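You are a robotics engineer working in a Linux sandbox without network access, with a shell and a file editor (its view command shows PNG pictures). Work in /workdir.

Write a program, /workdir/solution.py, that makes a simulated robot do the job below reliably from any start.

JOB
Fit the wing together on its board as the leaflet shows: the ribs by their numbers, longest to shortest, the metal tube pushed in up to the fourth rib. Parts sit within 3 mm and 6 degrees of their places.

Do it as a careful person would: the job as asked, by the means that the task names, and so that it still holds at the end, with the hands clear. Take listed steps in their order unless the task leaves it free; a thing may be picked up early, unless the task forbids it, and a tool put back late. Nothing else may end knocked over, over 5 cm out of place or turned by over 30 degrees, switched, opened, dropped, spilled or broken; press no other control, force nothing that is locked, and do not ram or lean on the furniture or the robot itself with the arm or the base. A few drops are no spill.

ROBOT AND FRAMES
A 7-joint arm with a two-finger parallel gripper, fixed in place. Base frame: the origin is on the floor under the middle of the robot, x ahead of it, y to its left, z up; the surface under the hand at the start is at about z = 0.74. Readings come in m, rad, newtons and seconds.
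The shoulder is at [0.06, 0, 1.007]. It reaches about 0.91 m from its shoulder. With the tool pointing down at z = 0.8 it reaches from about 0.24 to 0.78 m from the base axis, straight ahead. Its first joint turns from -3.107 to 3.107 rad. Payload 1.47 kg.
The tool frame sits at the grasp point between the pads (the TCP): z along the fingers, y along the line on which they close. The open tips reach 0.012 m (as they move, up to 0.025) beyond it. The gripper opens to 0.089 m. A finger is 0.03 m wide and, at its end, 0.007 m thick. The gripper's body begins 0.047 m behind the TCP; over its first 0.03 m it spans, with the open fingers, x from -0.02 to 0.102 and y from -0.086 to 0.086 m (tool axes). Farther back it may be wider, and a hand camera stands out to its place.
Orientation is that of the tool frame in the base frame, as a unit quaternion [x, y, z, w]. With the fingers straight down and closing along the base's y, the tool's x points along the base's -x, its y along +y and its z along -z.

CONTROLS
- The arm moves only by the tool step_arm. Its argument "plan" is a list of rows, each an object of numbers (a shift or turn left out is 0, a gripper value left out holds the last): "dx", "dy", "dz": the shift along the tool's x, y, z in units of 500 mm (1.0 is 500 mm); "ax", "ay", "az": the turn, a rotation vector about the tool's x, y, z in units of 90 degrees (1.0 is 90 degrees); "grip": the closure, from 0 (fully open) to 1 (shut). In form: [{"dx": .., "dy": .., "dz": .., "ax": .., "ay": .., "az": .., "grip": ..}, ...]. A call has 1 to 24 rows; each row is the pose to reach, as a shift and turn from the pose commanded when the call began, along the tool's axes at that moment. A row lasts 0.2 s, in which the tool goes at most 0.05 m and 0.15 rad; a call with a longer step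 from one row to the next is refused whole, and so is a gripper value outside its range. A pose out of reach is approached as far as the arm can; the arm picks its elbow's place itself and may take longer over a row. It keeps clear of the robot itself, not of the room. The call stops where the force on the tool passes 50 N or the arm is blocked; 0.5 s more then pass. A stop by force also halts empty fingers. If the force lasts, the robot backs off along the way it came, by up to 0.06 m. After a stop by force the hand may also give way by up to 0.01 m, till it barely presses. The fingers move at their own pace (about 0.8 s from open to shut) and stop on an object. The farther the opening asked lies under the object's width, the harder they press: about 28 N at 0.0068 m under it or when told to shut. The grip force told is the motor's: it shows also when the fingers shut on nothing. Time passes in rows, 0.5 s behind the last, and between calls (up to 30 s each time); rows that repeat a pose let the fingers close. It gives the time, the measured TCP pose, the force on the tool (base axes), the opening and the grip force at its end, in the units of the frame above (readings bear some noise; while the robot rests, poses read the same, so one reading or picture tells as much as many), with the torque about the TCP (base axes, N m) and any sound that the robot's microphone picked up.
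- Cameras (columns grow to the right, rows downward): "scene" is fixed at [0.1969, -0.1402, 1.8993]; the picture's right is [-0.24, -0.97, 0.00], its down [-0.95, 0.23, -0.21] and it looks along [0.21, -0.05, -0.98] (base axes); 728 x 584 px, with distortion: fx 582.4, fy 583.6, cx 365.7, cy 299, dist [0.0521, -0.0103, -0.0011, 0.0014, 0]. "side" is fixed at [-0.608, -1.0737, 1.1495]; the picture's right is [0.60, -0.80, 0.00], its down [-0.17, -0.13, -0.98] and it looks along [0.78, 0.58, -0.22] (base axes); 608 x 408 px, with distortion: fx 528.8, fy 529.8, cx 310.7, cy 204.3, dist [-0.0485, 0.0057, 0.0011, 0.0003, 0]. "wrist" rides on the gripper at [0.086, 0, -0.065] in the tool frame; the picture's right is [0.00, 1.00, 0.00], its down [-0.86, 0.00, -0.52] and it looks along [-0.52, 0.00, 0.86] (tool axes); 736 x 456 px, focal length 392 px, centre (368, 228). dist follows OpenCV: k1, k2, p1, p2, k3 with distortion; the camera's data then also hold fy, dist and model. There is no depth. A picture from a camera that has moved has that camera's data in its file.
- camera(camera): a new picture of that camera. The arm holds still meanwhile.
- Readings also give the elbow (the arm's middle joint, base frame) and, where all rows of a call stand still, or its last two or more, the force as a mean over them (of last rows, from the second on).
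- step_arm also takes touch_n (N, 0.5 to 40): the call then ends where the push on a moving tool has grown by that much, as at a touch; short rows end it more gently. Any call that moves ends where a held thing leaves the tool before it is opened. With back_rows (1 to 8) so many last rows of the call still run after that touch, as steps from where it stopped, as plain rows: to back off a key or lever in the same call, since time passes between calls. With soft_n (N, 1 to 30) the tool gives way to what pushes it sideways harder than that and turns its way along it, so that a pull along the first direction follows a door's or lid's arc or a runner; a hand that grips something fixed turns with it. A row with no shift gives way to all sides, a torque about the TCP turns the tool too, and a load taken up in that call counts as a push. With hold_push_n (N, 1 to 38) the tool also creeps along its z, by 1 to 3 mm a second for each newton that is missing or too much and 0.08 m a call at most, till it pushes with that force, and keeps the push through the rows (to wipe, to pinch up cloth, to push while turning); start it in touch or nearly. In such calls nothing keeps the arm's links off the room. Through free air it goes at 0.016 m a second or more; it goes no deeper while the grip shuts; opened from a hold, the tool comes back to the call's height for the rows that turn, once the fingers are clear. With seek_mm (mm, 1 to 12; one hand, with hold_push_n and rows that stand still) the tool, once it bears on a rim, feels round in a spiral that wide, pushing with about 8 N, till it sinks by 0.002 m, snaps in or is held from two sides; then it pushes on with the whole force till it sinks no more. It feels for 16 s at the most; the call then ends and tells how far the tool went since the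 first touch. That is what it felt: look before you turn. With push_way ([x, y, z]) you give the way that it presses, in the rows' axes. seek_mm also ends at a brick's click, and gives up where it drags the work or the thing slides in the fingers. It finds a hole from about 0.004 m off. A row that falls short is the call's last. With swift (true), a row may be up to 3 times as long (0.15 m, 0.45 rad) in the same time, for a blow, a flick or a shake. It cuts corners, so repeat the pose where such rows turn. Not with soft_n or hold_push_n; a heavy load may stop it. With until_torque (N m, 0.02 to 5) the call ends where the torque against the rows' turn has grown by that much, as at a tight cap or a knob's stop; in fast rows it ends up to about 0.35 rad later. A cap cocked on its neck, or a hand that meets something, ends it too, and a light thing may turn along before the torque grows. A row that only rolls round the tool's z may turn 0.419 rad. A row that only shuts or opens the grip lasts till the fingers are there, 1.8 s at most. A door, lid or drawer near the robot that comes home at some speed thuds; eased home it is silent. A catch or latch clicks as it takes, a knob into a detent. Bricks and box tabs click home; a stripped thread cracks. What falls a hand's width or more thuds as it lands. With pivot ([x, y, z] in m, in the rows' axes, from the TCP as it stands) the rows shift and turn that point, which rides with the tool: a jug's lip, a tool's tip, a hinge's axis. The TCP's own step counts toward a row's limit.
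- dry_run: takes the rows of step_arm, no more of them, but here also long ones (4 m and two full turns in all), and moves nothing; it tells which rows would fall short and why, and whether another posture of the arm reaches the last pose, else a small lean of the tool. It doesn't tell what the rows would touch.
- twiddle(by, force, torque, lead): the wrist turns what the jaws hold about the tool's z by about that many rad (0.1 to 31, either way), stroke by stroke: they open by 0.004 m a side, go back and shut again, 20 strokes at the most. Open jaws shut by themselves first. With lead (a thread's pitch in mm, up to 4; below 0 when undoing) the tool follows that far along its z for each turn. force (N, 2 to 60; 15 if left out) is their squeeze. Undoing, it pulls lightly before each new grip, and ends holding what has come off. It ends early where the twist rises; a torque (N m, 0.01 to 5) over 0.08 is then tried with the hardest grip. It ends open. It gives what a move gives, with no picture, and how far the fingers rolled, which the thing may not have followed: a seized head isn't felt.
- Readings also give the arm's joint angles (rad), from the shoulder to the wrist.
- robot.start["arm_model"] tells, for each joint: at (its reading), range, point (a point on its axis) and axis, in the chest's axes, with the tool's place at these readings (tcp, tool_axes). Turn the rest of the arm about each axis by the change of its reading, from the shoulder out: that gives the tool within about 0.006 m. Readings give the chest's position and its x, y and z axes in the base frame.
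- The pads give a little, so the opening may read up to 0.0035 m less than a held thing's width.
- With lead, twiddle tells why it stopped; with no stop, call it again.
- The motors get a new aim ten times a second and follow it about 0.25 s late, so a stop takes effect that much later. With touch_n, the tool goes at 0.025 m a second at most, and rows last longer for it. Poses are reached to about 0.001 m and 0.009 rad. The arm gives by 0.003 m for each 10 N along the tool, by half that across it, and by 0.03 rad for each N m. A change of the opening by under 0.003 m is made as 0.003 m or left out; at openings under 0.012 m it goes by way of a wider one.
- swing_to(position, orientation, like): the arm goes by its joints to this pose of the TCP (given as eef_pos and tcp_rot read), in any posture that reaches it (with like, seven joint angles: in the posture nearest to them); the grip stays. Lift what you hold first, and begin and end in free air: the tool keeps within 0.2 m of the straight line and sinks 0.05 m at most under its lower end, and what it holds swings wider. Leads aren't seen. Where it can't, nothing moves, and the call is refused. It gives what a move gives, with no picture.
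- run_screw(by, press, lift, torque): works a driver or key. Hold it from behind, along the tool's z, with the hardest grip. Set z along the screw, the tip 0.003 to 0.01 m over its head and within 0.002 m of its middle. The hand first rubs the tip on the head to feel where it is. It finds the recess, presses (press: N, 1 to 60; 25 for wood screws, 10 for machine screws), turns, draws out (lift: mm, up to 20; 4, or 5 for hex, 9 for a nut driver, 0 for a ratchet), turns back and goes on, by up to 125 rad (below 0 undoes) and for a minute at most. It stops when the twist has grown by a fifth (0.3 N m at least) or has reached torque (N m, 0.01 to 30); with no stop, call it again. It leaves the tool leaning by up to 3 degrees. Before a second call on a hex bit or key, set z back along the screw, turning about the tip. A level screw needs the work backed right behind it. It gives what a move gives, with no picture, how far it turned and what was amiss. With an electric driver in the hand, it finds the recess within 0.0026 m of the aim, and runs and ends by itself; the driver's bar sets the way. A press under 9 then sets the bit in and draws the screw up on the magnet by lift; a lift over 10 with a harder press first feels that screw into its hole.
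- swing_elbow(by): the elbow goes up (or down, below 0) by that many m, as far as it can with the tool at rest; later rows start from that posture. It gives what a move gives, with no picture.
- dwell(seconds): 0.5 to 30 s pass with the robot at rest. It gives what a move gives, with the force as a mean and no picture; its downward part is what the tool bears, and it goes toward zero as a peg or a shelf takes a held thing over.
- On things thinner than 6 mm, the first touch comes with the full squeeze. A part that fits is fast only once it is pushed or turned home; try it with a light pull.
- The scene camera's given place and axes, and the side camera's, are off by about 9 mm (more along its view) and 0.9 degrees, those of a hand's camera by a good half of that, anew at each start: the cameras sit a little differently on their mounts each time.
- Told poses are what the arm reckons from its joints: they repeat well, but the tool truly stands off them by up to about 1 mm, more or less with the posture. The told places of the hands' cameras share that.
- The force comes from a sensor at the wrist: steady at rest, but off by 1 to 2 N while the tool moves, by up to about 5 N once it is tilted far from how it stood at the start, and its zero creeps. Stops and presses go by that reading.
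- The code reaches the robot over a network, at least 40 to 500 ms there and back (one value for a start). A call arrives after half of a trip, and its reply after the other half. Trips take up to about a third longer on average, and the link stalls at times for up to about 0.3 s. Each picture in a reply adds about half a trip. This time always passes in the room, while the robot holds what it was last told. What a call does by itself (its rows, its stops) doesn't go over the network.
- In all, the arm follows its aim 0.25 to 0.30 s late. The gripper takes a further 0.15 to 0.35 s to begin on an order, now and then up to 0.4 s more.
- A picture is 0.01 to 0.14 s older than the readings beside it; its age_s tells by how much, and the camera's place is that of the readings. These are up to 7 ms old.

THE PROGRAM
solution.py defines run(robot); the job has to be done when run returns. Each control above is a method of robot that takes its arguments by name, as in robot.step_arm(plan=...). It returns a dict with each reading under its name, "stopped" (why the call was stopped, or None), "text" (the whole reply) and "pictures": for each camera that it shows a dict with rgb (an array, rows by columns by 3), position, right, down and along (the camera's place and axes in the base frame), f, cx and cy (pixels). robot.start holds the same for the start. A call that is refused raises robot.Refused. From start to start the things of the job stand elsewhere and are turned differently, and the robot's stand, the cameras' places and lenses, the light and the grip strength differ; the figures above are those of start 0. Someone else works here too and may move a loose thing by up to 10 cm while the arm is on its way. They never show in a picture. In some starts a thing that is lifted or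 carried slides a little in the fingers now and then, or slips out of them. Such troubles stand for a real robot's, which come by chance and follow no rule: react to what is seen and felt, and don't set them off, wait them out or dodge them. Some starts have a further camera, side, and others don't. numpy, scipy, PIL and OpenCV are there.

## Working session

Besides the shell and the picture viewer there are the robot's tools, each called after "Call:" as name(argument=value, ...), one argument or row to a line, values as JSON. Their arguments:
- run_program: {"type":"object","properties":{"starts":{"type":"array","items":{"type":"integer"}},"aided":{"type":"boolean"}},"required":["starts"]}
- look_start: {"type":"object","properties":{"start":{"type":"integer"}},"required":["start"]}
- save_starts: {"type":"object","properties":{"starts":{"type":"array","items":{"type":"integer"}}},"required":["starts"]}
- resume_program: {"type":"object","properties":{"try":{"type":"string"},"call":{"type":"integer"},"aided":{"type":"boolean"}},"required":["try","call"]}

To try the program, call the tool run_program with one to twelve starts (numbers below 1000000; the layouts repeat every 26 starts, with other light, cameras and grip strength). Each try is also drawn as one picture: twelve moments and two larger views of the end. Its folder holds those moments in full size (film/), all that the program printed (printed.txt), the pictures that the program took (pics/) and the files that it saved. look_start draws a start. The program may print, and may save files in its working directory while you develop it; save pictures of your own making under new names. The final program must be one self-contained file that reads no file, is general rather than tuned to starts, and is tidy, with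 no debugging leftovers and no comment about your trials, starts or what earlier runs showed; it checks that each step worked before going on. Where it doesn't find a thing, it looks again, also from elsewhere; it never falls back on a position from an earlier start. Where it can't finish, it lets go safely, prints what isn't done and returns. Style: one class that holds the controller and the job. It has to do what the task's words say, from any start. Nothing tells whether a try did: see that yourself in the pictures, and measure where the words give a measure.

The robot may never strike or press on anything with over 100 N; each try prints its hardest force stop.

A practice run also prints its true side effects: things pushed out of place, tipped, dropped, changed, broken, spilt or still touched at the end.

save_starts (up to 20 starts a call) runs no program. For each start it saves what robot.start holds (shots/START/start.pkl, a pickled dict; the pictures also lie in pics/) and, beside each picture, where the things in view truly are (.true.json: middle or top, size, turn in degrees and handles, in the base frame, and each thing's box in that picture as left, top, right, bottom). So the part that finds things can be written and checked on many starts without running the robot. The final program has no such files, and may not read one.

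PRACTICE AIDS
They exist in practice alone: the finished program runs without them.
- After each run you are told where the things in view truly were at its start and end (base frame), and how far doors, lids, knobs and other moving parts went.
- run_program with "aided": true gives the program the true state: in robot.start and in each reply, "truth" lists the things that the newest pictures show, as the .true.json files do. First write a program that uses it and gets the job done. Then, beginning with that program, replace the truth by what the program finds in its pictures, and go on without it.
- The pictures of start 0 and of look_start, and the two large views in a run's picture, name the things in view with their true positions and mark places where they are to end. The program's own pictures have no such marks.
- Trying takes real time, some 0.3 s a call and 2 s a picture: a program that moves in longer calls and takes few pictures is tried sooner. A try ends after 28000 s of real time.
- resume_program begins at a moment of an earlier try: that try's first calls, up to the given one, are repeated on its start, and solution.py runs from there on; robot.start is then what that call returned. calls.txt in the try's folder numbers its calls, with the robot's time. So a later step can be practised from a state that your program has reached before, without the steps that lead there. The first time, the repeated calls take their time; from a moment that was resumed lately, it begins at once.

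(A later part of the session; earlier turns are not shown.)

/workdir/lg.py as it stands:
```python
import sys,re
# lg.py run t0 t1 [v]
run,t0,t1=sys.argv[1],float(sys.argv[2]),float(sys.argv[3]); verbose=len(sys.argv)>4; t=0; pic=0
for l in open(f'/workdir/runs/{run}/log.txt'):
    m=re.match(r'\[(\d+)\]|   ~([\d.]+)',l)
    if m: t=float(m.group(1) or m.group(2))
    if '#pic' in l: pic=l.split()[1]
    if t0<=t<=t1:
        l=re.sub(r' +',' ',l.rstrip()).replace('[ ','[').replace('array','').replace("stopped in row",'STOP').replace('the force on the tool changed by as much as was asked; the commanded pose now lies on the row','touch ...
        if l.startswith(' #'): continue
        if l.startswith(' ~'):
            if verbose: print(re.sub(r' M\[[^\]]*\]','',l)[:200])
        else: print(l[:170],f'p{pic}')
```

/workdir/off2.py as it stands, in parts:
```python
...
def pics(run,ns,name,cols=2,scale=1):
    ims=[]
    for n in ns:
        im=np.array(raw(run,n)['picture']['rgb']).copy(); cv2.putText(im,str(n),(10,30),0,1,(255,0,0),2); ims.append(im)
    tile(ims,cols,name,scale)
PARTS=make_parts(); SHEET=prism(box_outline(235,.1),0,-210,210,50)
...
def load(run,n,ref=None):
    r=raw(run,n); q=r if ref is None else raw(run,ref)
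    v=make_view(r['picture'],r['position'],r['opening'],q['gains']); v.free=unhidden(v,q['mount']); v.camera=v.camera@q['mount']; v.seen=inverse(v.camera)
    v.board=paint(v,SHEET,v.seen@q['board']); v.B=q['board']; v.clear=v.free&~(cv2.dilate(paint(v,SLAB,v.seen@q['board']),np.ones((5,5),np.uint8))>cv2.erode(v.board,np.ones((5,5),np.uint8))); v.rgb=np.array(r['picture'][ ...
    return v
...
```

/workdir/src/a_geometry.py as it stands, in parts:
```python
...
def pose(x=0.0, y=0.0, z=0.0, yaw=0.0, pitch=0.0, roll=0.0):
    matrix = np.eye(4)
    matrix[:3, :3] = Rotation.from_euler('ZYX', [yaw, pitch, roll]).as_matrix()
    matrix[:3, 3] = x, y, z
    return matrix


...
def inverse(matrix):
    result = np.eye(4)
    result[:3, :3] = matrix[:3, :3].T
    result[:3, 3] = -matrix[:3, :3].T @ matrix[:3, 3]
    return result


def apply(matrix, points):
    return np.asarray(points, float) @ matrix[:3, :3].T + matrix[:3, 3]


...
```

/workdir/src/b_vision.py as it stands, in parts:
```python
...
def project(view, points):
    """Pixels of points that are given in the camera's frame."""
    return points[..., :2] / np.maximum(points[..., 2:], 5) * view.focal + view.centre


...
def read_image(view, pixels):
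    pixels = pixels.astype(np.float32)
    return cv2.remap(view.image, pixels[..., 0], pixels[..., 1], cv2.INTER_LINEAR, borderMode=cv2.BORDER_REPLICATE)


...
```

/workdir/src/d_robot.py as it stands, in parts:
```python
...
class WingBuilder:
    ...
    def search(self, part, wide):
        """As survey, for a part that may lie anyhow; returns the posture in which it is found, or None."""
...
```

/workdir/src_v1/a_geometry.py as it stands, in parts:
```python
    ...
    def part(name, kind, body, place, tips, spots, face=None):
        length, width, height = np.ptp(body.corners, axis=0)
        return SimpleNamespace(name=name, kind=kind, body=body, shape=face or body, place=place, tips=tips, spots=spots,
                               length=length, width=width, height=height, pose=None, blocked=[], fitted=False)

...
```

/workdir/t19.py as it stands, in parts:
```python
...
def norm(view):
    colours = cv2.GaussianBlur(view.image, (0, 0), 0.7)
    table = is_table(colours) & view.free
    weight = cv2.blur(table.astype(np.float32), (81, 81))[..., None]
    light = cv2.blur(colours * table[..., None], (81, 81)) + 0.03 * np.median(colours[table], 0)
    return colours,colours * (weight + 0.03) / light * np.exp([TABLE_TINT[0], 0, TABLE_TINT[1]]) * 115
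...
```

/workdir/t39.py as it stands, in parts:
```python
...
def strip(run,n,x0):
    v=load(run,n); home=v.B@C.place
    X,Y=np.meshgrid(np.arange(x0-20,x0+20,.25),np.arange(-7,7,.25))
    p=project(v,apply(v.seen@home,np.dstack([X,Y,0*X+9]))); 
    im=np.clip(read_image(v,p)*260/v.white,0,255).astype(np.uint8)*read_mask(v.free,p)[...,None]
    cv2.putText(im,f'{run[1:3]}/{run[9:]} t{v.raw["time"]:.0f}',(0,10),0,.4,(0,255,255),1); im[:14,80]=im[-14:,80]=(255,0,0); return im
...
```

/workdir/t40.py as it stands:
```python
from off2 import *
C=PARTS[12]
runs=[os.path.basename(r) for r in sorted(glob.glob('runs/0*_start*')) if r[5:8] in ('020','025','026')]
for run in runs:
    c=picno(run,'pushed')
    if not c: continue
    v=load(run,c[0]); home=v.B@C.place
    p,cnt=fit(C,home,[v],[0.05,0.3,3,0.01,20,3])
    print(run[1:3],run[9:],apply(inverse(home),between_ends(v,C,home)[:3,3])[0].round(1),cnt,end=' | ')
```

```bash
cd /workdir && python lg.py 026_start4 925 1025 v | cut -c1-190; python lg.py 026_start6 985 1035 v | cut -c1-190
```

```text
 ~925.9 at [706.5 131.2 905.9] h11 e[-0.1 0.9 -0.1 0.2 0.2 0.7] F[0.3, -0.6, 0.7] o88.8 g0.1 swing
 ~926.8 at [706.5 131.2 905.9] h11 e[-0.5 0.7 -0. 2.8 -1.5 -0.6] F[0.0, 0.1, 1.1] o88.8 g0.0
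[928] identified tube 0 [745.8 138. 750.3] ypr[40. -0.5 -0. ] 0.45 p99
[928] grip 0.0 [-28. 0. 23.8] ypr[0. 0. 180.] [724.4 120. 774.1] ypr[40. 0. 180.] 8.0 p99
 ~930.8 at [721.8 117.9 865. ] h40 e[-0.3 0.2 0.6 2.6 -1.2 3.6] F[-0.4, -0.2, 1.2] o16.8 g0.1
 ~932.5 at [721.8 117.9 865. ] h40 e[-0.4 0.3 0. 0.7 -1.9 -2.7] F[-0.3, -0.1, 0.8] o16.8 g0.0 swing
 ~934.2 at [721.8 117.9 830.3] h40 e[0.7 0.7 -2.1 0.7 -1.9 -4.6] F[0.0, -0.2, 0.9] o16.8 g0.2
[935] hover [-0. 1.2 0. -0. 0. 5.6] 56 p100
 ~937.3 at [723.7 120.8 802.1] h40 e[0.3 0.9 -1.2 0.7 -1.9 2.9] F[-0.2, -0.3, 1.4] o16.8 g0.0
 ~939.4 at [723.7 120.8 774.1] h40 e[0.5 0.4 -1. 3.3 -3.1 2.9] F[0.6, -0.5, 1.3] o16.8 g0.1 {5}
 ~941.6 at [723.7 120.8 774.1] h40 e[0.2 0.2 -0.9 0.7 -1.9 2.9] F[-0.1, -0.1, 3.1] o7.6 g24.3
 ~943.1 at [723.7 120.8 804.1] h40 e[-0.2 -0.3 0.1 3.3 -3.1 1. ] F[-0.2, -0.1, 1.1] o7.6 g25.0
 ~948.6 at [215.9 544.2 819.7] h-45 e[0.2 0. 0.5 -0.3 6.3 0.2] F[0.9, -0.1, 1.3] o7.6 g24.7
 ~949.5 at [215.9 544.2 807.8] h-45 e[0.2 -0.3 -1.3 1.8 1.1 -4.3] F[0.1, 0.1, 0.8] o7.6 g25.6
 ~950.8 at [215.9 544.2 793.2] h-45 e[-0.1 -0.1 0.2 -1.1 4.5 -4.3] F[0.6, -0.2, 1.3] o7.6 g24.5
 ~951.9 at [218.7 541.4 793.2] h-45 e[0.3 -0.2 0.3 -1.1 4.5 -4.3] F[0.0, -0.3, 0.9] o7.6 g24.9 {2}
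 ~956.0 at [225.1 535. 793.2] h-45 e[-2.3 -0.3 -0.3 -1.1 4.5 -4.3] F[-0.5, 0.5, 1.6] o7.6 g24.9 {2} STOP 17: touch's line, as far along as the tool got
[956] poked 0 0 [-129.2 0.4 0.9] p100
 ~957.3 at [215.9 544.2 793.2] h-45 e[-0.5 -0.3 -0. -1.1 4.5 -4.3] F[0.1, -0.8, 1.1] o7.6 g25.0
 ~958.2 at [215.9 544.2 794.6] h-45 e[-0.3 0. 0.4 -1.1 4.5 -4.3] F[0.5, -0.2, 1.2] o7.6 g24.8
 ~959.3 at [218.7 541.4 794.6] h-45 e[-0.2 0. -0.3 -1.1 4.5 -4.3] F[0.2, -0.1, 1.2] o7.6 g25.3 {2}
 ~963.4 at [225.1 535. 794.6] h-45 e[-2.8 -0.1 -0.4 -1.1 4.5 -4.3] F[-0.9, 0.6, 1.5] o7.6 g24.7 {2} STOP 17: touch's line, as far along as the tool got
[963] poked 0 1.4 [-129.7 0.2 2.4] p100
 ~964.7 at [215.9 544.2 794.6] h-45 e[-0.1 -0.2 0.1 -1.1 4.5 -4.3] F[0.2, -0.2, 0.9] o7.6 g25.0
 ~965.6 at [215.9 544.2 791.8] h-45 e[0. 0. -0.2 -1.1 4.5 -4.3] F[0.3, -0.2, 1.1] o7.6 g24.5
 ~966.7 at [218.7 541.4 791.8] h-45 e[0.5 0.1 -0.4 -1.1 4.5 -4.3] F[0.3, -0.3, 1.2] o7.6 g24.7 {2}
 ~971.0 at [225.1 535. 791.8] h-45 e[-0.5 -0. -0.3 -1.1 4.5 -4.3] F[0.0, 0.0, 0.8] o7.6 g25.3 {2}
 ~974.5 at [249.9 510.3 791.8] h-45 e[0.2 -0.3 -0.4 -1.1 4.5 -4.3] F[0.4, -0.2, 0.0] o7.6 g24.5 {2}
 ~978.9 at [256.3 504. 791.8] h-45 e[-0.7 0.1 0.1 -1.1 4.5 -4.3] F[0.5, -0.1, 0.4] o7.6 g25.1 {2}
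 ~982.6 at [281. 479.3 791.8] h-45 e[0. 0.4 -0. -1.1 4.5 -4.3] F[-0.1, 0.0, 0.5] o7.6 g25.3 {2}
 ~987.1 at [287.4 472.9 791.8] h-45 e[-0.4 -0.1 0.3 -1.1 4.5 -4.3] F[0.0, -0.2, 0.9] o7.6 g25.1 {2}
 ~988.8 at [289.4 470.9 791.8] h-45 e[-0.6 0.2 0.3 -1.1 4.5 -4.3] F[0.1, 0.3, 0.9] o7.6 g24.9 {2}
[989] poked 0 -1.4 [-36.6 -0.1 -1.1] p100
 ~990.4 at [289.4 470.9 791.8] h-45 e[-0.4 -0.6 0.5 -1.1 4.5 -4.3] F[0.1, 0.1, 1.0] o15.6 g0.0
 ~991.9 at [289.4 470.9 836.8] h-45 e[0.1 -0.3 -0.4 1.8 1.1 -4.3] F[0.2, -0.5, 1.1] o15.6 g0.1
 ~996.0 at [313. 392.1 908. ] h57 e[0.1 -1. 0. 5.1 1.7 1.2] F[0.0, -0.3, 0.5] o88.8 g0.1
 ~998.5 at [313. 392.1 908. ] h57 e[0.1 0.2 -0.3 -3.1 -0. 0.8] F[0.3, -0.4, 1.3] o88.8 g0.1 swing
 ~999.4 at [313. 392.1 908. ] h57 e[-0.1 0.2 -0.3 -0.9 0.6 -0.4] F[0.1, -0.3, 1.2] o88.8 g0.1
[1001] board [-0.06 0.01 0.07 -0.02 0.09 -0.62] 397 p101
 ~1004.4 at [220.1 540.3 865. ] h135 e[0.7 0.2 0.2 2.6 1.1 1.4] F[0.6, 0.1, 1.0] o0.0 g20.6
 ~1006.2 at [220.1 540.3 865. ] h135 e[-0.4 -0.1 -0.1 0.8 1.8 4. ] F[1.2, -0.2, 1.1] o0.0 g20.3 swing
 ~1007.3 at [220.1 540.3 819.3] h135 e[0. 0.2 0. 1.8 -0.8 3.3] F[0.5, -0.3, 1.3] o0.0 g20.3
 ~1008.2 at [220.1 540.3 819.3] h135 e[-0.1 0. -0.1 0.8 1.8 4. ] F[0.6, -0.3, 1.2] o0.0 g20.1
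 ~1010.5 at [220.1 540.3 789.3] h135 e[-0.5 -0.5 0.1 0.8 1.8 4. ] F[0.3, -0.6, 1.0] o0.0 g20.4 {4}
 ~1016.0 at [261.2 499.3 789.3] h135 e[0.2 0.2 0.3 0.8 1.8 4. ] F[0.4, 0.0, 1.1] o0.0 g20.2 {2}
 ~1020.4 at [266.8 493.6 789.3] h135 e[2.5 -0. -0.2 0.8 1.8 4. ] F[-0.5, 0.6, 1.3] o0.0 g18.7 {2} STOP 18: touch's line, as far along as the tool got
[1020] pushed -1.5 p101
 ~1021.2 at [260.8 499.7 789.3] h135 e[-0.1 0.1 -0.1 1.8 -0.8 4. ] F[0.3, -0.3, 1.1] o0.0 g20.9
 ~1022.9 at [260.8 499.7 839.3] h135 e[-0.1 0.2 -0.3 0.8 1.8 4. ] F[0.9, -0.7, 0.9] o0.0 g20.7
 ~985.1 at [462.5 -425.1 865. ] h-0 e[-0.1 -0.2 -0.2 0. 0. -2.9] F[-0.1, -0.1, 0.1] o16.7 g0.0 swing
 ~986.7 at [462.5 -425.1 832.3] h-0 e[0.9 0.3 -1. -2. 0. -0.9] F[0.0, 0.0, 0.4] o16.7 g0.1
[988] hover [0. 0. -0. -0. -0. -31.5] 49 p108
 ~989.0 at [465.8 -424.2 804.1] h-2 e[0.9 -0.1 -0.6 -0. -0. -0.4] F[0.4, 0.1, 0.5] o16.7 g0.2
 ~992.0 at [465.8 -424.2 776.1] h-2 e[0.3 0.3 0.1 -2. 0. -0.4] F[0.0, -0.5, 0.5] o16.7 g0.0 {5}
 ~993.5 at [465.8 -424.2 776.1] h-2 e[0.2 0.3 0.2 -2. 0. -0.4] F[0.1, -0.3, 0.3] o7.7 g28.1
 ~994.9 at [465.8 -424.2 806.1] h-2 e[0.1 -0.1 -0.8 -2. 0. -0.4] F[0.1, -0.2, 0.2] o7.7 g27.8
 ~1000.4 at [438.9 252.3 818.6] h-86 e[-0. 0.7 -0.1 5.7 -2.7 -1.9] F[0.4, -0.1, 0.3] o7.7 g28.0
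 ~1001.4 at [437.7 281.8 806.7] h-90 e[-0.6 0. -0.4 4.2 -1.4 -2.3] F[0.3, -0.6, 0.2] o7.7 g27.5
 ~1002.7 at [437.7 281.8 792.1] h-90 e[-0.2 0.1 -0.5 4.2 -1.4 -2.3] F[0.2, -0.3, 0.5] o7.7 g27.9
 ~1003.7 at [437.7 277.8 792.1] h-90 e[-0.1 0.1 -0.4 4.2 -1.4 -2.3] F[0.1, -0.1, 0.5] o7.7 g27.9 {2}
 ~1007.6 at [437.7 268.8 792.1] h-90 e[-2.8 -0.3 -0.9 4.2 -1.4 -2.3] F[0.0, 1.0, 0.4] o7.7 g27.5 {2} STOP 17: touch's line, as far along as the tool got
[1008] poked 0 0 [-129.9 0.4 1.2] p108
 ~1008.9 at [437.7 281.8 792.1] h-90 e[-0. 0.4 -0.3 4.2 -1.4 -2.3] F[0.1, -0.6, 0.2] o7.7 g27.5
 ~1009.7 at [437.7 281.8 793.5] h-90 e[0.6 -0.3 -0.1 4.2 -1.4 -2.3] F[0.1, -0.5, 0.5] o7.7 g28.0
 ~1010.8 at [437.7 277.8 793.5] h-90 e[0.8 -0.2 0. 4.2 -1.4 -2.3] F[0.0, -0.3, 0.3] o7.7 g28.1 {2}
 ~1015.0 at [437.7 268.8 793.5] h-90 e[0.4 -0.5 -0.3 4.2 -1.4 -2.3] F[0.4, -0.3, 0.3] o7.7 g27.3 {2}
 ~1018.7 at [437.8 233.8 793.5] h-90 e[0.7 -0.1 -0.3 4.2 -1.4 -2.3] F[0.2, -0.2, 0.4] o7.7 g28.1 {2}
 ~1022.9 at [437.8 224.8 793.5] h-90 e[0.3 0.7 -0.2 2.8 -0. -2.3] F[0.2, -0.3, 0.4] o7.7 g28.1 {2}
 ~1026.6 at [437.8 189.8 793.5] h-90 e[0.3 -0.2 0. 4.2 -1.4 -2.3] F[0.1, -0.2, 0.2] o7.7 g27.9 {2}
 ~1030.8 at [437.8 180.8 793.5] h-90 e[0.1 -0.1 -0.3 2.8 -0. -2.3] F[0.2, -0.4, 0.3] o7.7 g27.9 {2}
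 ~1032.5 at [437.8 177.9 793.5] h-90 e[0.5 -0.4 -0.2 4.2 -1.4 -2.3] F[0.1, 0.1, 0.4] o7.7 g27.6 {2}
[1032] poked 0 1.4 [-35.7 0.6 1.9] p108
 ~1033.7 at [437.8 177.9 793.5] h-90 e[0.2 0.6 -0.5 2.8 -0. -2.3] F[0.4, 0.0, 0.4] o15.5 g0.0
```

```bash
cd /workdir && cat > t41.py <<'E'
import glob,re,numpy as np
np.set_printoptions(suppress=True, linewidth=220, precision=2)
for r in sorted(glob.glob('runs/0*_start*')):
    if r[5:8] not in ('012','017','020','025','026'): continue
    L=open(r+'/log.txt').read().split('\n')
    grip=None;hov=None;meas=None
    for i,l in enumerate(L):
        if '] grip' in l: grip=l; gi=i
        if 'measured tube' in l or 'identified tube' in l: meas=l
        if 'poked 0 0 ' in l:
            # row at back=136: first touch row
            j=i-1
            while 'touch_n' in L[j]: j-=1
            e=np.array(re.search(r' e\[([^\]]*)\]',L[j+1]).group(1).split(),float)
            g=np.array(re.findall(r'\[([^\]]*)\]',grip)[1].split(),float); gy=np.array(re.findall(r'\[([^\]]*)\]',grip)[2].split(),float)
            sgn=1 if abs(gy[0])<90 else -1
            lever=85-g[0]
            # tool x = +-tube x ; tool z down
            up=-(e[2]-e[4]*sgn*lever/1000); side=-sgn*(e[1]+e[5]*sgn*lever/1000-e[3]*0.02)
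            res=re.search(r'\[([^\]]*)\]$',l).group(1).split()
            print(r[5:],'OK ' if float(res[0])>-60 else 'BAD','up %.1f side %.1f'%(up,side),'grip',g[0],gy,meas.split('tube')[1][:52])
E
python t41.py
```

```text
012_start1 OK  up -0.1 side 0.2 grip -28.0 [  0.   0. 180.]  [ 511.7 -477.4  751.4] ypr[174.3   0.    0. ] 0.69 
012_start13 OK  up 0.6 side -0.2 grip -36.5 [  0.  -20.1 180. ]  [822.5  24.5 751. ] ypr[33.8 -0.   0. ] 0.79 True
012_start4 OK  up 0.4 side 0.3 grip -32.2 [  0.   -9.7 180. ]  [791.8  96.4 752.6] ypr[46.5 -0.   0. ] 0.64 True
012_start6 OK  up 0.1 side -0.2 grip -28.0 [  0.   0. 180.]  [ 494.  -425.1  751.7] ypr[180.   0.  -0.] 0.7 True
017_start14 OK  up -0.9 side -0.1 grip -28.0 [  0.   0. 180.]  0 [ 518.9 -369.6  751.7] ypr[-0.4  0.   0. ] 0.74 T
017_start15 OK  up -0.3 side -0.2 grip -28.0 [  0.   0. 180.]  0 [ 451.7 -567.5  751.8] ypr[156.7  -0.    0. ] 0.7
017_start17 OK  up -0.9 side 0.2 grip -28.0 [  0.   0. 180.]  0 [ 525.8 -467.3  751.1] ypr[ 1.4 -0.  -0. ] 0.74 T
017_start18 BAD up 0.4 side -0.2 grip -28.0 [  0.   0. 180.]  0 [ 551.8 -414.2  751.2] ypr[ 5.1  0.  -0. ] 0.73 T
017_start19 OK  up -0.2 side 0.3 grip -28.0 [  0.   0. 180.]  0 [ 450.4 -490.8  752.3] ypr[3.3 0.  0. ] 0.73 True
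017_start20 OK  up -0.1 side 0.1 grip -28.0 [  0.   0. 180.]  0 [676.7  77.3 751.9] ypr[41.8  0.  -0. ] 0.74 True
017_start21 OK  up -0.3 side 0.2 grip -28.0 [  0.   0. 180.]  0 [743.6  -8.6 752.4] ypr[39.5 -0.  -0. ] 0.7 True
017_start23 BAD up 0.5 side 0.6 grip -28.0 [  0.   0. 180.]  0 [763.2  40.5 752.2] ypr[40.4  0.  -0. ] 0.7 True
017_start24 BAD up 0.1 side 0.5 grip -28.0 [  0.   0. 180.]  0 [ 448.  -475.7  752.1] ypr[7.9 0.  0. ] 0.63 True
017_start24 BAD up -0.1 side 0.4 grip -28.0 [  0.   0. 180.]  0 [440.8 254.  751.9] ypr[89.4  7.7 -0. ] 0.41
017_start51 OK  up -0.5 side -0.1 grip -36.5 [  0.  -20.1 180. ]  0 [820.8  45.7 752.3] ypr[64.2 -0.   0. ] 0.71 True
020_start26 OK  up -0.0 side 0.2 grip -28.0 [  0.   0. 180.]  0 [ 434.4 -577.5  751.6] ypr[3.8 0.  0. ] 0.72 True
020_start27 OK  up 0.3 side -0.2 grip -28.0 [  0.   0. 180.]  0 [ 512.4 -477.   751.8] ypr[174.8  -0.    0. ] 0.8
020_start28 OK  up 0.1 side 0.1 grip -28.0 [  0.   0. 180.]  0 [755.1 125.3 752.2] ypr[45.2 -0.  -0. ] 0.7 True
020_start29 OK  up 0.2 side 0.3 grip -28.0 [  0.   0. 180.]  0 [730.6 120.4 751.4] ypr[50.3  0.  -0. ] 0.71 True
020_start44 OK  up -1.1 side -0.0 grip -28.0 [  0.   0. 180.]  0 [ 552.3 -416.   751. ] ypr[ 6.8 -0.   0. ] 0.7 Tr
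020_start58 OK  up -0.2 side 0.2 grip -28.0 [  0.   0. 180.]  0 [ 493.8 -425.5  751.5] ypr[179.9   0.   -0. ] 0.6
020_start59 OK  up -0.3 side 0.4 grip -28.0 [  0.   0. 180.]  0 [703.6  13.7 752. ] ypr[47.5  0.   0. ] 0.74 True
020_start74 OK  up 0.7 side -0.1 grip -32.2 [  0.   -9.7 180. ]  0 [779.4 -13.9 751.7] ypr[45.1  0.  -0. ] 0.72 True
020_start75 OK  up -0.8 side -0.3 grip -28.0 [  0.   0. 180.]  0 [763.3  41.2 752.5] ypr[39.7 -0.  -0. ] 0.69 True
020_start76 OK  up 0.3 side 0.5 grip -28.0 [  0.   0. 180.]  0 [ 448.9 -475.7  751.4] ypr[8. 0. 0.] 0.74 True
025_start31 OK  up -0.1 side -0.1 grip -36.5 [  0.  -20.1 180. ]  0 [812.1  38.  752.2] ypr[46.9 -0.  -0. ] 0.64 True
025_start34 OK  up -0.2 side -0.1 grip -28.0 [  0.   0. 180.]  0 [713.7  71.4 752.5] ypr[43.6 -0.  -0. ] 0.57 True
025_start35 OK  up -0.4 side 0.4 grip -28.0 [  0.   0. 180.]  0 [669.8 112.6 751.5] ypr[46. -0.  0.] 0.79 True
025_start36 OK  up 0.4 side 0.1 grip -28.0 [  0.   0. 180.]  0 [ 434.8 -583.3  752.2] ypr[0.6 0.  0. ] 0.74 True
025_start37 OK  up 0.2 side 0.2 grip -28.0 [  0.   0. 180.]  0 [ 418.6 -472.1  751.7] ypr[ 1. -0.  0.] 0.74 True
025_start38 OK  up -0.6 side 0.1 grip -28.0 [  0.   0. 180.]  0 [ 481.8 -531.1  752.3] ypr[ 1.2 -0.  -0. ] 0.66 T
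025_start39 OK  up 0.4 side -0.0 grip -36.5 [  0.  -20.1 180. ]  0 [822.2  23.9 751.8] ypr[33.2  0.  -0. ] 0.54 True
025_start39 OK  up -0.7 side 0.5 grip -28.0 [  0.   0. 180.]  0 [272.1 488.3 752. ] ypr[135.2   9.8   0. ] 0.41
025_start57 OK  up -0.6 side -0.3 grip -36.5 [  0.  -20.1 180. ]  0 [815.3  37.2 751.9] ypr[46.7 -0.   0. ] 0.76 True
025_start62 OK  up -0.1 side 0.1 grip -28.0 [  0.   0. 180.]  0 [ 435.6 -581.6  752.1] ypr[0.9 0.  0. ] 0.74 True
026_start12 OK  up -0.3 side 0.4 grip -28.0 [  0.   0. 180.]  0 [ 482.7 -541.1  751.2] ypr[-0.8 -0.  -0. ] 0.67 T
026_start13 OK  up 0.3 side 0.0 grip -36.5 [  0.  -20.1 180. ]  0 [822.8  24.3 750.8] ypr[33.8 -0.   0. ] 0.78 True
026_start13 OK  up 0.2 side 0.1 grip -28.0 [  0.   0. 180.]  0 [270.8 489.  751.5] ypr[135.3  10.1  -0.1] 0.41
026_start3 OK  up 0.3 side 0.1 grip -28.0 [  0.   0. 180.]  0 [731.5 121.  752.5] ypr[50.2 -0.  -0. ] 0.85 True
026_start4 BAD up 0.2 side 0.7 grip -28.0 [  0.   0. 180.]  0 [745.8 138.  750.3] ypr[40.  -0.5 -0. ] 0.45
026_start6 BAD up 0.2 side 0.2 grip -28.0 [  0.   0. 180.]  0 [ 493.8 -425.2  752.3] ypr[179.8   0.   -0. ] 0.7
026_start8 OK  up 0.4 side 0.5 grip -28.0 [  0.   0. 180.]  0 [713.6  70.9 751.9] ypr[43.9 -0.  -0. ] 0.52 True
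```

```bash
cd /workdir && python t40.py; echo; for r in runs/020_* runs/025_* runs/026_*; do echo $r $(grep -h -E "inspected carbon" $r/log.txt | cut -d' ' -f5- | tr -s ' ' | tr '\n' '|' | cut -c1-200); done | grep '|'
```

```text
20 26 0.7 184 | 20 27 0.5 178 | 20 28 0.5 99 | 20 29 1.5 95 | 20 44 0.5 190 | 20 58 0.0 185 | 20 59 1.7 101 | 20 74 3.2 105 | 20 75 1.0 99 | 20 76 0.5 180 | 25 31 2.0 89 | 25 34 0.2 78 | 25 35 0.5 101 | 25 36 1.3 165 | 25 37 0.0 171 | 25 38 0.0 159 | 25 39 -35.8 104 | 25 57 5.5 91 | 25 62 0.2 188 | 26 12 2.8 177 | 26 13 6.8 83 | 26 3 3.0 85 | 26 4 4.5 96 | 26 6 1.0 183 | 26 8 1.0 99 | 
runs/020_start26 [-0.1 -0.6 0.1 0. 0.5 0.1] 107 0.6|
runs/020_start27 [ 0.8 -0. -0.9 -0. -0.5 -0. ] 88 1.3|
runs/020_start28 [-0.8 0.2 -0.4 -0. -3.2 -0.3] 86 1.3|
runs/020_start29 [ 0.2 0.3 -0.7 -0. -1.6 0.2] 74 1.0|
runs/020_start44 [ 1. -0.2 -0.2 0. 2.3 0.1] 117 1.2|
runs/020_start57 [ 1.1 0.1 -0.7 -0. -1.3 0.2] 72 1.5|
runs/020_start58 [-1. -0.1 -0.4 0. -3.9 -0.2] 102 1.4|
runs/020_start59 [ 0.7 0.1 -0.4 -0. -4.3 0. ] 76 1.3|
runs/020_start74 [-0.2 -0.2 -0.3 0. -5.2 -0.2] 87 1.2|
runs/020_start75 [ 0.5 0.2 -0.5 -0. 2.3 0.2] 85 1.0|
runs/020_start76 [-0.3 0.2 -0.3 -0. -2.4 0. ] 93 0.8|
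runs/025_start30 [ 0.1 -0.1 -0.4 -0. 2.9 0.1] 93 0.9|
runs/025_start31 [-0.4 -0.4 0.3 0. 1.3 -0.5] 100 0.8|[ 2.2 -0. 0. -0. 0.8 0.4] 86 2.2|[-0.4 0.1 -0.7 -0. 2.6 0.2] 101 1.2|[-1. 0.1 -0.3 -0. -2.4 -0.1] 92 1.2|[-0.3 -0.1 -0.1 0. 0.7 -0. ] 98 0.4|[-0.8 0. -0.2 -0. -1.8
runs/025_start34 [-0. -0. 1. -0. -2.2 -0.1] 84 1.3|[-0. -0. 0.4 -0. -2.7 -0. ] 85 0.8|[ 0.2 -0. -0.3 -0. 1. 0. ] 93 0.5|[ 1.7 -0. -0.5 -0. 2.5 0.4] 89 1.9|[-1. -0. -0.1 -0. 2.2 -0.1] 93 1.1|
runs/025_start35 [ 0.5 -0.2 -0.3 -0. 1.7 0.1] 108 0.8|[ 0.9 -0. -0.2 -0. -0.9 0.3] 99 0.9|[ 0.5 -0.1 -0.2 -0. 0.5 0.1] 111 0.6|[-0.7 0.1 -0.7 -0. -6.6 -0.1] 104 1.9|
runs/025_start36 [ 0.6 0.1 -0.3 -0. 2.1 0.2] 81 0.9|[ 1.7 -0. -0.3 0. 1. 0.3] 86 1.8|[ 1.9 -0.1 -0.2 -0. -4.8 0. ] 109 2.1|[-0. 0.1 -0.5 -0. -1.3 0. ] 99 0.8|
runs/025_start37 [-0.2 -0. -0.2 0. 3.8 0.1] 79 0.8|[ 0.8 -0.1 -0.1 0. 3.6 0.2] 76 1.1|[ 0.4 -0. -0.1 0. -3.2 -0. ] 75 0.8|[-0.2 0. -0.3 -0. -2.3 -0.1] 75 0.7|
runs/025_start38 [-0.9 -0.2 -0.1 0. -5.5 -0.4] 104 1.4|[ 0.1 -0.2 0.2 0. -3.1 -0.1] 102 0.7|[-0.4 -0. -0.1 -0. -3.1 -0.2] 108 0.8|[ 1.3 0.1 -0.7 -0. 2.8 0.4] 101 1.8|
runs/025_start39 [-0.8 0. -0.4 -0. -3.3 -0.2] 78 1.2|[ 3.9 -0. 0. -0. -2.3 0.5] 78 3.9|[-0.7 0. -0. -0. 0.5 -0.1] 80 0.7|[ 2.3 -0. 0.5 -0. 1.2 0.4] 79 2.5|[ 1.8 -0.1 1. -0. -0.8 0.3] 88 2.1|[ 0.6 -0. -0.2 -0. 2.9 0.2]
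runs/025_start42 [ -3.5 -0. -1.9 -0. -32.3 -1.6] 51 8.0|[-3.7 0. 0.1 -0. -4.1 -0.7] 74 3.8|[ -3.2 -0. -2.2 0. -29.8 -1.4] 41 7.7|[ -3.5 -0. -2.4 0. -34.4 -1.7] 39 8.8|[ -0.6 -0. 0.6 0. -47.8 -1.4] 49 8.3|[ -4.7 -0. -3
runs/025_start57 [ 0.6 -0. -0.4 0. -3.9 0. ] 75 1.2|[ 4.6 -0.1 -0.1 -0. -2.9 0.7] 73 4.6|[ 4.6 -0. -1.1 0. -1.4 0.7] 68 4.8|[ 0.2 0. -0.5 -0. -1.7 0. ] 77 0.8|[ 0. 0. -0.6 -0. -0.9 0.1] 77 0.7|[ 0.6 0.1 -0.8 -0. -1. 0
runs/025_start62 [ 0.3 -0. -0.4 -0. 1.7 0.1] 84 0.8|[ 0.5 -0. -0.5 0. 1.6 0.1] 81 0.9|[ 0.5 -0.1 0.2 0. -1.2 0.1] 86 0.6|[ 0.4 -0. -0.5 -0. 1.5 0.1] 86 0.9|[ 0.5 0.1 -0.4 -0. 2.2 0.2] 84 0.9|[ 0.8 0. -0.2 -0. 4.8 0.3]
runs/026_start11 [0.5 0. 0. 0. 0. 0. ] 140 0.5|
runs/026_start12 [ 2. 0. -0. 0. 0. 0.] 143 2.0|
runs/026_start13 [0. 0. 0. 0. 0. 0.] 96 0.0|
runs/026_start3 [-0.7 -0. 0. 0. 0. 0. ] 97 0.8|
runs/026_start4 [0.8 0. 0. 0. 0. 0. ] 125 0.8|
runs/026_start5 [-0.5 0. 0. 0. 0. 0. ] 83 0.5|
runs/026_start6 [-0.2 -0. 0. 0. 0. 0. ] 135 0.3|
runs/026_start8 [1.5 0. 0. 0. 0. 0. ] 111 1.5|
runs/026_start9 [0.3 0. 0. 0. 0. 0. ] 136 0.3|
```

```bash
cd /workdir && ls start0/pics; cat runs/026_start6/printed.txt | tail -20; python lg.py 026_start6 880 985 v | cut -c1-170 | grep -v "swing$" | tail -70
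```

```text
000_scene.json
000_scene.png
000_side.json
000_side.png
000_wrist.json
000_wrist.png
drops {'': 0.45, 'rib 6': 0.08, 'carbon spar': 0.06}
clings 103 2 390
clings 123 2 431
clings 116 7 393
clings 83 26 395
rib 6: dropped on purpose
rib 6: it still lies on its side
rib 7: it slipped out of the fingers
rib 7: the fingers did not get round it
rib 7: it still lies on its side
clings 84 9 414
carbon spar: dropped on purpose
clings 154 9 405
The wing is assembled.
 ~882.0 at [484.5 4.5 796. ] h-90 e[-0.3 -0.3 -2.7 -2.7 -1.4 3.1] F[0.0, -0.2, 0.9] o5.9 g27.4 {5} STOP 14: touch's line, as far along as the tool got
[882] lowered [-0.2 -0.3 0.3 -2.7 -1.4 3.1] p99
 ~883.2 at [484.5 4.5 798.7] h-90 e[-0.2 -0.3 0.1 -2.7 -1.4 3.1] F[0.2, -0.1, 0.5] o13.9 g0.1
 ~884.7 at [484.5 4.5 843.7] h-90 e[-0.3 -0.4 0.1 -1.3 0. 3.1] F[0.1, -0.2, 0.6] o13.9 g0.0
 ~886.3 at [485. 92.6 837.8] h-90 e[-0.6 0.2 0.3 -1.4 2.6 3.5] F[0.1, -0.3, 0.6] o0.0 g23.5
 ~887.1 at [485. 92.6 837.8] h-90 e[-0.4 0.3 0.2 -1.4 2.6 3.5] F[0.2, -0.1, 0.4] o0.0 g22.5
 ~888.0 at [485. 92.6 822.8] h-90 e[-0.5 0.2 -0.1 -1.4 2.6 0.7] F[0.4, -0.1, 0.4] o0.0 g22.8
 ~891.0 at [485. 92.6 804.8] h-90 e[-0.4 -0.4 -2.5 -1.4 2.6 3.5] F[-1.8, -0.8, 6.4] o0.0 g22.5 {8}
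[891] pressed -0.5 p99
 ~892.5 at [485. 92.6 852.8] h-90 e[-0.9 0.6 0.3 -1.4 2.6 3.5] F[-0.2, -0.1, 0.2] o0.0 g22.5
 ~893.9 at [485.1 -83.3 834.1] h-90 e[-0.5 0. -0. -2.8 -1.6 0.7] F[0.1, -0.1, 0.5] o0.0 g22.7
 ~894.8 at [485.1 -83.3 834.1] h-90 e[-0.3 0.3 0.2 -1.4 2.6 3.5] F[0.3, -0.1, 0.4] o0.0 g22.5
 ~895.6 at [485.1 -83.3 819.1] h-90 e[-0.5 -0.1 -0.2 -1.4 2.6 3.5] F[0.2, 0.0, 0.5] o0.0 g22.3
 ~898.7 at [485.1 -83.3 801.1] h-90 e[-0.1 -0.5 -2.6 -1.4 -0.2 3.5] F[-1.9, 0.0, 6.9] o0.0 g22.1 {8}
[899] pressed -0.4 p99
 ~900.1 at [485.1 -83.3 849.1] h-90 e[-0.6 0.6 -0. 0. 1.2 3.5] F[0.3, -0.2, 0.3] o0.0 g22.7
 ~903.4 at [530.9 5.3 905.2] h0 e[0.7 -0.9 -0. -0.1 2. -3.3] F[0.6, 0.0, 0.6] o88.7 g0.0
 ~905.2 at [530.9 5.3 905.2] h0 e[0.3 -0.5 0.2 -0. 2. -1.3] F[0.1, -0.3, 0.2] o88.7 g0.1
[906] board [0.01 0.1 0.08 0.03 -0. 0.49] 326 p100
[906] inspected carbon spar [-0.2 -0. 0. 0. 0. 0. ] 135 0.3 p100
[906] ===== tip block p100
 ~910.0 at [417.9 395.4 1070.1] h48 e[-0.1 1. 0.2 2.6 1.1 -0.5] F[0.2, 0.2, 0.5] o88.7 g0.0
 ~912.6 at [417.9 395.4 1070.1] h48 e[-0.2 0.2 -0. 2.6 1.1 -0.5] F[0.2, -0.1, 0.4] o88.7 g0.2
[914] guesses [(1.96, ([488., 564.]))] p101
 ~917.0 at [464.1 532.3 875.9] h53 e[0.7 0.6 -1.1 4.6 4.1 -0.8] F[0.2, 0.1, 0.5] o88.7 g0.1
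 ~919.9 at [464.1 532.3 875.9] h53 e[0.1 -0.5 0.3 0.1 -0.7 -1.2] F[0.1, 0.1, 0.2] o88.7 g0.0
[921] measured tip block 0 [488. 568.3 740.3] ypr[174.3 -0. -0. ] 0.99 True p102
[921] grip 2.05 [3.7 0. 37.6] ypr[0. 8.6 180. ] [484.3 568.6 778. ] ypr[174.3 8.6 180. ] 30.0 p102
 ~926.3 at [476.9 569.4 865. ] h174 e[0.7 0. 0.1 2.6 1.5 -1.2] F[0.1, -0.2, 0.5] o38.7 g0.1
 ~930.0 at [476.9 569.4 828. ] h174 e[-0.1 0.8 -1. 0.6 -0.3 1. ] F[0.5, 0.1, 0.5] o38.7 g0.0
[931] hover [0. 0. -0.1 0. 0. 0.5] 206 p103
 ~932.2 at [484.3 568.6 805.8] h174 e[0.4 0.1 -0. 2.8 1.6 1.3] F[0.1, 0.0, -0.4] o38.7 g0.1
 ~935.3 at [484.3 568.6 777.8] h174 e[-0.1 -0.9 0.6 0.7 -0.3 1.5] F[0.3, 0.1, 0.5] o38.7 g0.0 {5}
 ~936.7 at [484.3 568.6 777.8] h174 e[0.7 -0.2 0. 0.7 -0.3 1.5] F[0.0, -0.1, 1.2] o30.1 g28.0
 ~938.2 at [484.3 568.6 807.8] h174 e[-0.3 -0.1 -0. 0.7 -0.3 1.5] F[0.0, 0.1, 0.2] o30.1 g27.9
 ~943.6 at [446.9 -107.6 832.5] h14 e[-0.2 -0.2 -0.3 0.2 -1. -3. ] F[0.1, -0.2, 0.4] o30.1 g27.6
 ~945.0 at [443.6 -166.4 821.7] h0 e[-0.4 0.8 0.1 -0.1 -1.8 -2.8] F[0.4, -0.3, 0.2] o30.1 g27.6
[946] board [0.65 -0.33 0.1 0.06 -0.11 1.97] 126 p104
[946] in hand [-0.24 0.13 0. 0. 0. -2. ] 143 p104
 ~947.2 at [443.8 -167.5 814.8] h0 e[0.3 0.2 -0.6 0.4 -1.9 -0.9] F[0.5, -0.3, 0.5] o30.1 g27.9
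 ~949.6 at [443.8 -167.5 794.8] h0 e[-1.7 -0.1 -12.4 0.4 -1.9 -0.9] F[0.1, 0.0, 1.5] o30.1 g27.6 {5} STOP 9: touch's line, as far along as the tool got
[950] lowered [-1.3 -0.1 -9.4 0.4 -1.9 -0.9] p104
 ~950.8 at [443.8 -167.5 807.3] h0 e[0.2 -0.1 -0. 0.4 -1.9 -0.9] F[0.3, -0.3, 0.4] o38.1 g0.0
 ~952.3 at [443.8 -167.5 852.3] h0 e[-0.2 -0. 0.6 0.4 0.1 -0.9] F[0.1, -0.1, 0.2] o38.1 g0.2
 ~953.9 at [447.3 -169.4 830.4] h0 e[-0.2 0.7 -0.1 2. -2. -2.8] F[0.3, -0.1, 0.4] o0.0 g22.2
 ~954.7 at [447.3 -169.4 830.4] h0 e[-0.2 0.7 -0.1 2. -2. -2.8] F[0.3, 0.0, 0.3] o0.0 g22.6
 ~955.5 at [447.3 -169.4 815.4] h0 e[-0.4 0.1 0.9 4. -4. -2.8] F[0.4, 0.1, 0.6] o0.0 g23.0
 ~958.9 at [447.3 -169.4 797.4] h0 e[0. 0.5 -2.8 4. -2. -2.8] F[-0.1, 0.0, 1.4] o0.0 g22.2 {8} STOP 12: touch's line, as far along as the tool got
[959] pressed -0.2 p104
 ~960.3 at [447.3 -169.4 845.4] h0 e[-0.4 0.2 0.2 2. -2. -2.8] F[0.0, -0.2, 0.3] o0.0 g22.6
 ~962.3 at [420.8 -158.3 865.9] h-24 e[0.1 0.2 -0.3 0.9 -3.1 -0.1] F[0.0, -0.2, 0.8] o88.7 g0.2
 ~965.7 at [420.8 -158.3 865.9] h-24 e[-0.1 -0.1 -0.1 -4.1 2. -1. ] F[-0.1, -0.1, 0.7] o88.7 g0.0
[967] board [0.4 -0.28 0.24 -0.03 -0.2 -0.6 ] 243 p105
[967] inspected tip block [0.5 0.5 0.2 0. -0. -3. ] 152 0.9 p105
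[967] ===== tube p105
 ~969.0 at [418.3 -395.3 1070.1] h-48 e[-0.3 0.3 0.6 4.3 -2.6 2.2] F[0.2, -0.4, 0.6] o88.7 g0.0
 ~972.3 at [418.3 -395.3 1070.1] h-48 e[0.4 0.3 0.6 1.3 1.3 2.2] F[0.0, -0.4, 0.4] o88.7 g0.0
[973] guesses [(1.84, ([493., -425.]))] p106
 ~976.8 at [492.2 -448.8 865. ] h-92 e[0.3 -0.3 -0.5 -1.8 1. -0.8] F[0.3, -0.2, 0.8] o88.7 g0.1
 ~979.2 at [492.2 -448.8 851. ] h-92 e[0.1 0.7 -0.6 5.3 -0.6 -1.2] F[0.2, -0.3, 0.5] o88.7 g0.1
[980] measured tube 0 [493.8 -425.2 752.3] ypr[179.8 0. -0. ] 0.71 True p107
[980] grip 0.0 [-28. 0. 23.8] ypr[0. 0. 180.] [465.8 -425.1 776.1] ypr[-0.2 0. 180. ] 8.0 p107
 ~983.9 at [462.5 -425.1 865. ] h-0 e[-0.4 -0.1 -0.6 -6. 0. -2.9] F[0.3, -0.2, 0.5] o16.7 g0.0
```

```bash
cd /workdir && python lg.py 026_start2 0 330 | cut -c1-150 | head -70; cat runs/026_start2/printed.txt | head -20
```

```text
[0] ===== main spar p0
[52] calibrated [0.48 -1.5 10.42 1.35 3.01 -2.06 -0.36 1.4 0.48 -0.04] 5321 p8
[62] guesses [(1.76, ([628., 248.])), (0.84, ([651., 225.]))] p9
[69] measured main spar 0 [629.9 246.9 752.4] ypr[45.9 -0.1 -0.2] 0.82 True p10
[69] grip 0.0 [0. 0. 28.6] ypr[0. 0. 180.] [629.9 246.9 780.9] ypr[45.9 0. 180. ] 4.0 p10
[76] hover [0. 0. -0. -0. -0. -0.4] 138 p11
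[89] DROPPED main spar 0.5 p12
[89] TROUBLE main spar dropped on purpose p12
[92] ===== main spar p12
[98] guesses [(1.46, ([606., 273.])), (0.63, ([657., 228.])), (1.61, ([693., 17.])), (0.43, ([686., 101.])), (0.45, ([766., 200.]))] p13
[117] identified leading edge 0 [701.4 8.2 740.8] ypr[-135.6 0.1 0.2] 0.53 p15
[135] identified main spar 0 [606.5 270.4 740.2] ypr[39.4 -0.1 -0.1] 0.72 p17
[135] grip 0.12 [-18. 0. 28.6] ypr[0. 0. 180.] [592.6 258.9 768.7] ypr[39.4 0. 180. ] 4.0 p17
[147] hover [-0. 0. 0. 0. 0. -0.5] 169 p18
[162] board [-0.01 0.03 -0.25 0.35 0. -0.08] 387 p20
[162] in hand [0. -0.02 0. -0. -0. 0.82] 47 p20
[166] lowered [-0.3 0.1 -2.7 -1.9 -3. -4.9] p20
[171] lowered [0.3 -0.1 -2.8 -1.9 -3. -2.3] p20
[176] lowered [0.4 -0.1 -2.7 -1.9 -3. -4.9] p20
[180] lowered [-0.4 0.4 -2.6 -1.9 -3. -2.3] p20
[185] lowered [0.4 -0.1 -2.5 -1.9 -3. -4.9] p20
[190] lowered [-0.2 0.3 -2.8 -1.1 -1.2 -4.9] p20
[194] lowered [-0.1 -0.1 -2.8 -1.9 -3. -4.9] p20
[199] lowered [0.3 0. -2.8 -1.9 -3. -4.9] p20
[203] lowered [0.2 0. -2.8 -1.9 -3. -4.9] p20
[213] board [0.22 -0.17 -0.04 0.22 0.08 -0.18] 1159 p21
[213] inspected main spar [-0. -0.2 2.4 -0. 22.9 -6.8] 228 6.3 p21
[218] board [0. 0.17 0. 0.09 0.14 -0.21] 1255 p22
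[218] inspected main spar [-0. -0.2 2.5 -0. 24.3 -7.5] 222 6.6 p22
[218] TROUBLE main spar it does not sit in its place p22
[220] ===== main spar p22
[226] guesses [(1.76, ([654., 225.])), (0.71, ([403., 397.])), (0.58, ([684., 101.])), (0.69, ([773., 195.]))] p23
[244] identified rear spar 0 [652.7 224.6 752.5] ypr[45.9 0. 0. ] 0.84 p25
[261] identified main spar 0 [394.8 403.3 762.1] ypr[-45. 0.7 0. ] 0.77 p27
[261] grip 0.0 [0. 0. 28.6] ypr[0. 0. 180.] [394.8 403.2 790.6] ypr[-45. -0. 180.] 4.0 p27
[273] hover [0. 0.3 0. 0. 0. -0.1] 210 p28
[283] board [-0.17 -0.07 -0.33 0.25 -0. 0.84] 384 p30
[283] in hand [0. -0.06 0. -0. -0. 0.61] 51 p30
[288] lowered [-0.3 0. -1.7 -1. 2.6 0.2] p30
[293] lowered [0. -0.1 -1.5 -1. 2.6 0.2] p30
[302] board [0.05 0.06 0.17 0.2 0.15 -0.69] 1127 p31
[302] inspected main spar [0. 0.1 2.2 0.9 -0. -3131.4] 227 336.0 p31
[307] board [0.13 0.15 -0.03 0.1 0.15 0.04] 1247 p32
[307] inspected main spar [0. 0.1 2.3 -0. 10.1 1.5] 224 4.0 p32
[307] TROUBLE main spar it does not sit in its place p32
[310] ===== main spar p32
[315] guesses [(1.75, ([654., 224.])), (0.72, ([403., 396.])), (0.63, ([684., 102.])), (0.66, ([772., 196.]))] p33
drops {'main spar': 0.5, 'rib 1': 0.64, 'carbon spar': 0.24}
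clings 99 1 429
main spar: dropped on purpose
clings 63 4 354
main spar: it does not sit in its place
clings 0 0 429
main spar: it does not sit in its place
clings 0 0 430
main spar: it does not sit in its place
clings 0 0 439
main spar: it does not sit in its place
clings 0 0 440
main spar: it does not sit in its place
clings 0 0 427
main spar: it does not sit in its place
clings 0 0 431
main spar: it does not sit in its place
clings 0 0 437
main spar: it does not sit in its place
clings 0 0 429
```

```bash
cd /workdir && cat > t42.py <<'E'
from off2 import *
import re
def keyway(part, place, views):
    """Above 0 if the slot in a spar's underside shows where this pose has it, below 0 if it shows at the other end."""
    body = place @ part.offset
    eyes = [apply(inverse(body), view.camera[:3, 3]) for view in views]
    view, eye = max(zip(views, eyes), key=lambda pair: abs(pair[1][1]) / (pair[1] @ pair[1]))
    points = [(middle + x, 2 * np.sign(eye[1]), 1.8) for middle in (-44, 44) for x in (-2, 0, 2, -14, -11, 11, 14)]
    colours = read_image(view, project(view, apply(view.seen @ body, points)).reshape(2, 7, 2))
    here, there = np.linalg.norm(colours[:, :3].mean(1) - colours[:, 3:].mean(1), axis=1)
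    return (here - there) / (here + there + 0.05 * view.white)
for r in sorted(glob.glob('runs/0*_start*')):
    if r[5:8] not in ('018','020','025','026'): continue
    run=r[5:]; n=0; out=[]
    for l in open(r+'/log.txt'):
        if '#pic' in l: n=int(l.split()[1])
        m=re.search(r'(measured|identified) (main|rear) spar (-?\d+) \[([^\]]*)\] ypr\[([^\]]*)\]',l)
        if m:
            if l.strip().endswith('False'): continue
            p=PARTS[0 if m.group(2)=='main' else 1]; roll=int(m.group(3))
            if roll: p=p.fallen[roll<0]
            place=pose(*map(float,m.group(4).split()),*np.radians(list(map(float,m.group(5).split()))))
            try: vs=[load(run,n),load(run,n-1)]
            except Exception as e: continue
            out.append('%s%d:%.2f'%(m.group(1)[0],n,keyway(p,place,vs if m.group(1)[0]=='i' else vs[:1])))
    print(run,*out)
E
python t42.py
```

```text
018_start10 m10:0.79 m15:0.70
018_start12 m10:0.49 m15:0.40
018_start16 m10:0.80 m15:0.75 i21:0.88 i27:-0.84 i36:-0.91 i43:0.86
018_start18 m10:0.52 m15:0.41
018_start2 m10:0.77 m15:0.76
018_start22 m10:0.79 m15:0.46
018_start23 m10:0.76 m15:0.49
018_start24 m10:0.81 m15:0.89
018_start3 m10:0.70 m15:0.72
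018_start7 m10:0.65 i14:0.73 i18:0.73 m23:0.54
018_start8 m10:0.87 m15:0.54
018_start9 m10:0.06 m15:0.30
020_start26 m10:0.58 m15:0.59
020_start27 m11:0.78 m16:0.81
020_start28 m10:0.36 m15:0.39
020_start29 m10:-0.05 m15:0.63
020_start44 m10:0.58 m15:0.25
020_start57 m10:0.37 m15:0.86
020_start58 m10:0.26 m15:0.31
020_start59 m10:0.69 i18:0.74 m23:0.29
020_start62 m10:0.84 m15:0.67
020_start74 m10:0.70 m15:0.42
020_start75 m10:0.38 m15:0.35
020_start76 m10:0.44 m15:0.68
025_start30 m10:0.07 m16:0.62
025_start31 m10:0.60 m16:0.67
025_start33 m10:0.36 i18:0.74 m24:0.36
025_start34 m10:0.83 m16:0.50
025_start35 m10:0.58 m16:0.26
025_start36 m10:0.80 m16:0.71
025_start37 m10:0.55 m16:0.27
025_start38 m10:0.48 m16:0.55
025_start39 m10:0.78 i38:0.49
025_start42 m10:0.84 m16:0.88
025_start57 m10:0.20 m16:0.89
025_start62 m10:0.79 m16:0.75
026_start0 m10:0.63 m16:0.58
026_start1 m11:0.66 m17:0.38
026_start11 m10:0.38 m16:0.45 i21:0.39
026_start12 m10:0.48 m16:0.37
026_start13 m10:0.62 m16:0.88
026_start2 m10:0.83 i17:0.28 i25:0.28 i27:0.43 i35:0.42 i37:-0.47 i45:0.39 i47:-0.87 i49:0.39 i57:0.24 i59:0.33 i67:0.31 i69:0.44 i77:0.39 i79:0.59 i81:0.46 i89:0.45 i91:0.43 i99:0.41 i101:0.57
026_start3 m10:0.71 m16:0.73
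026_start4 m10:0.04 m16:0.63
026_start5 m10:0.23 m16:0.75
026_start6 m10:0.47 m16:0.20
026_start8 m10:0.78 m16:0.53
026_start9 m10:-0.02 m16:0.19
```

```bash
cd /workdir && python -c "
from off2 import *
pics('026_start2',[17,21,27,31],'a',2,1)"
```

```text
(no output)
```

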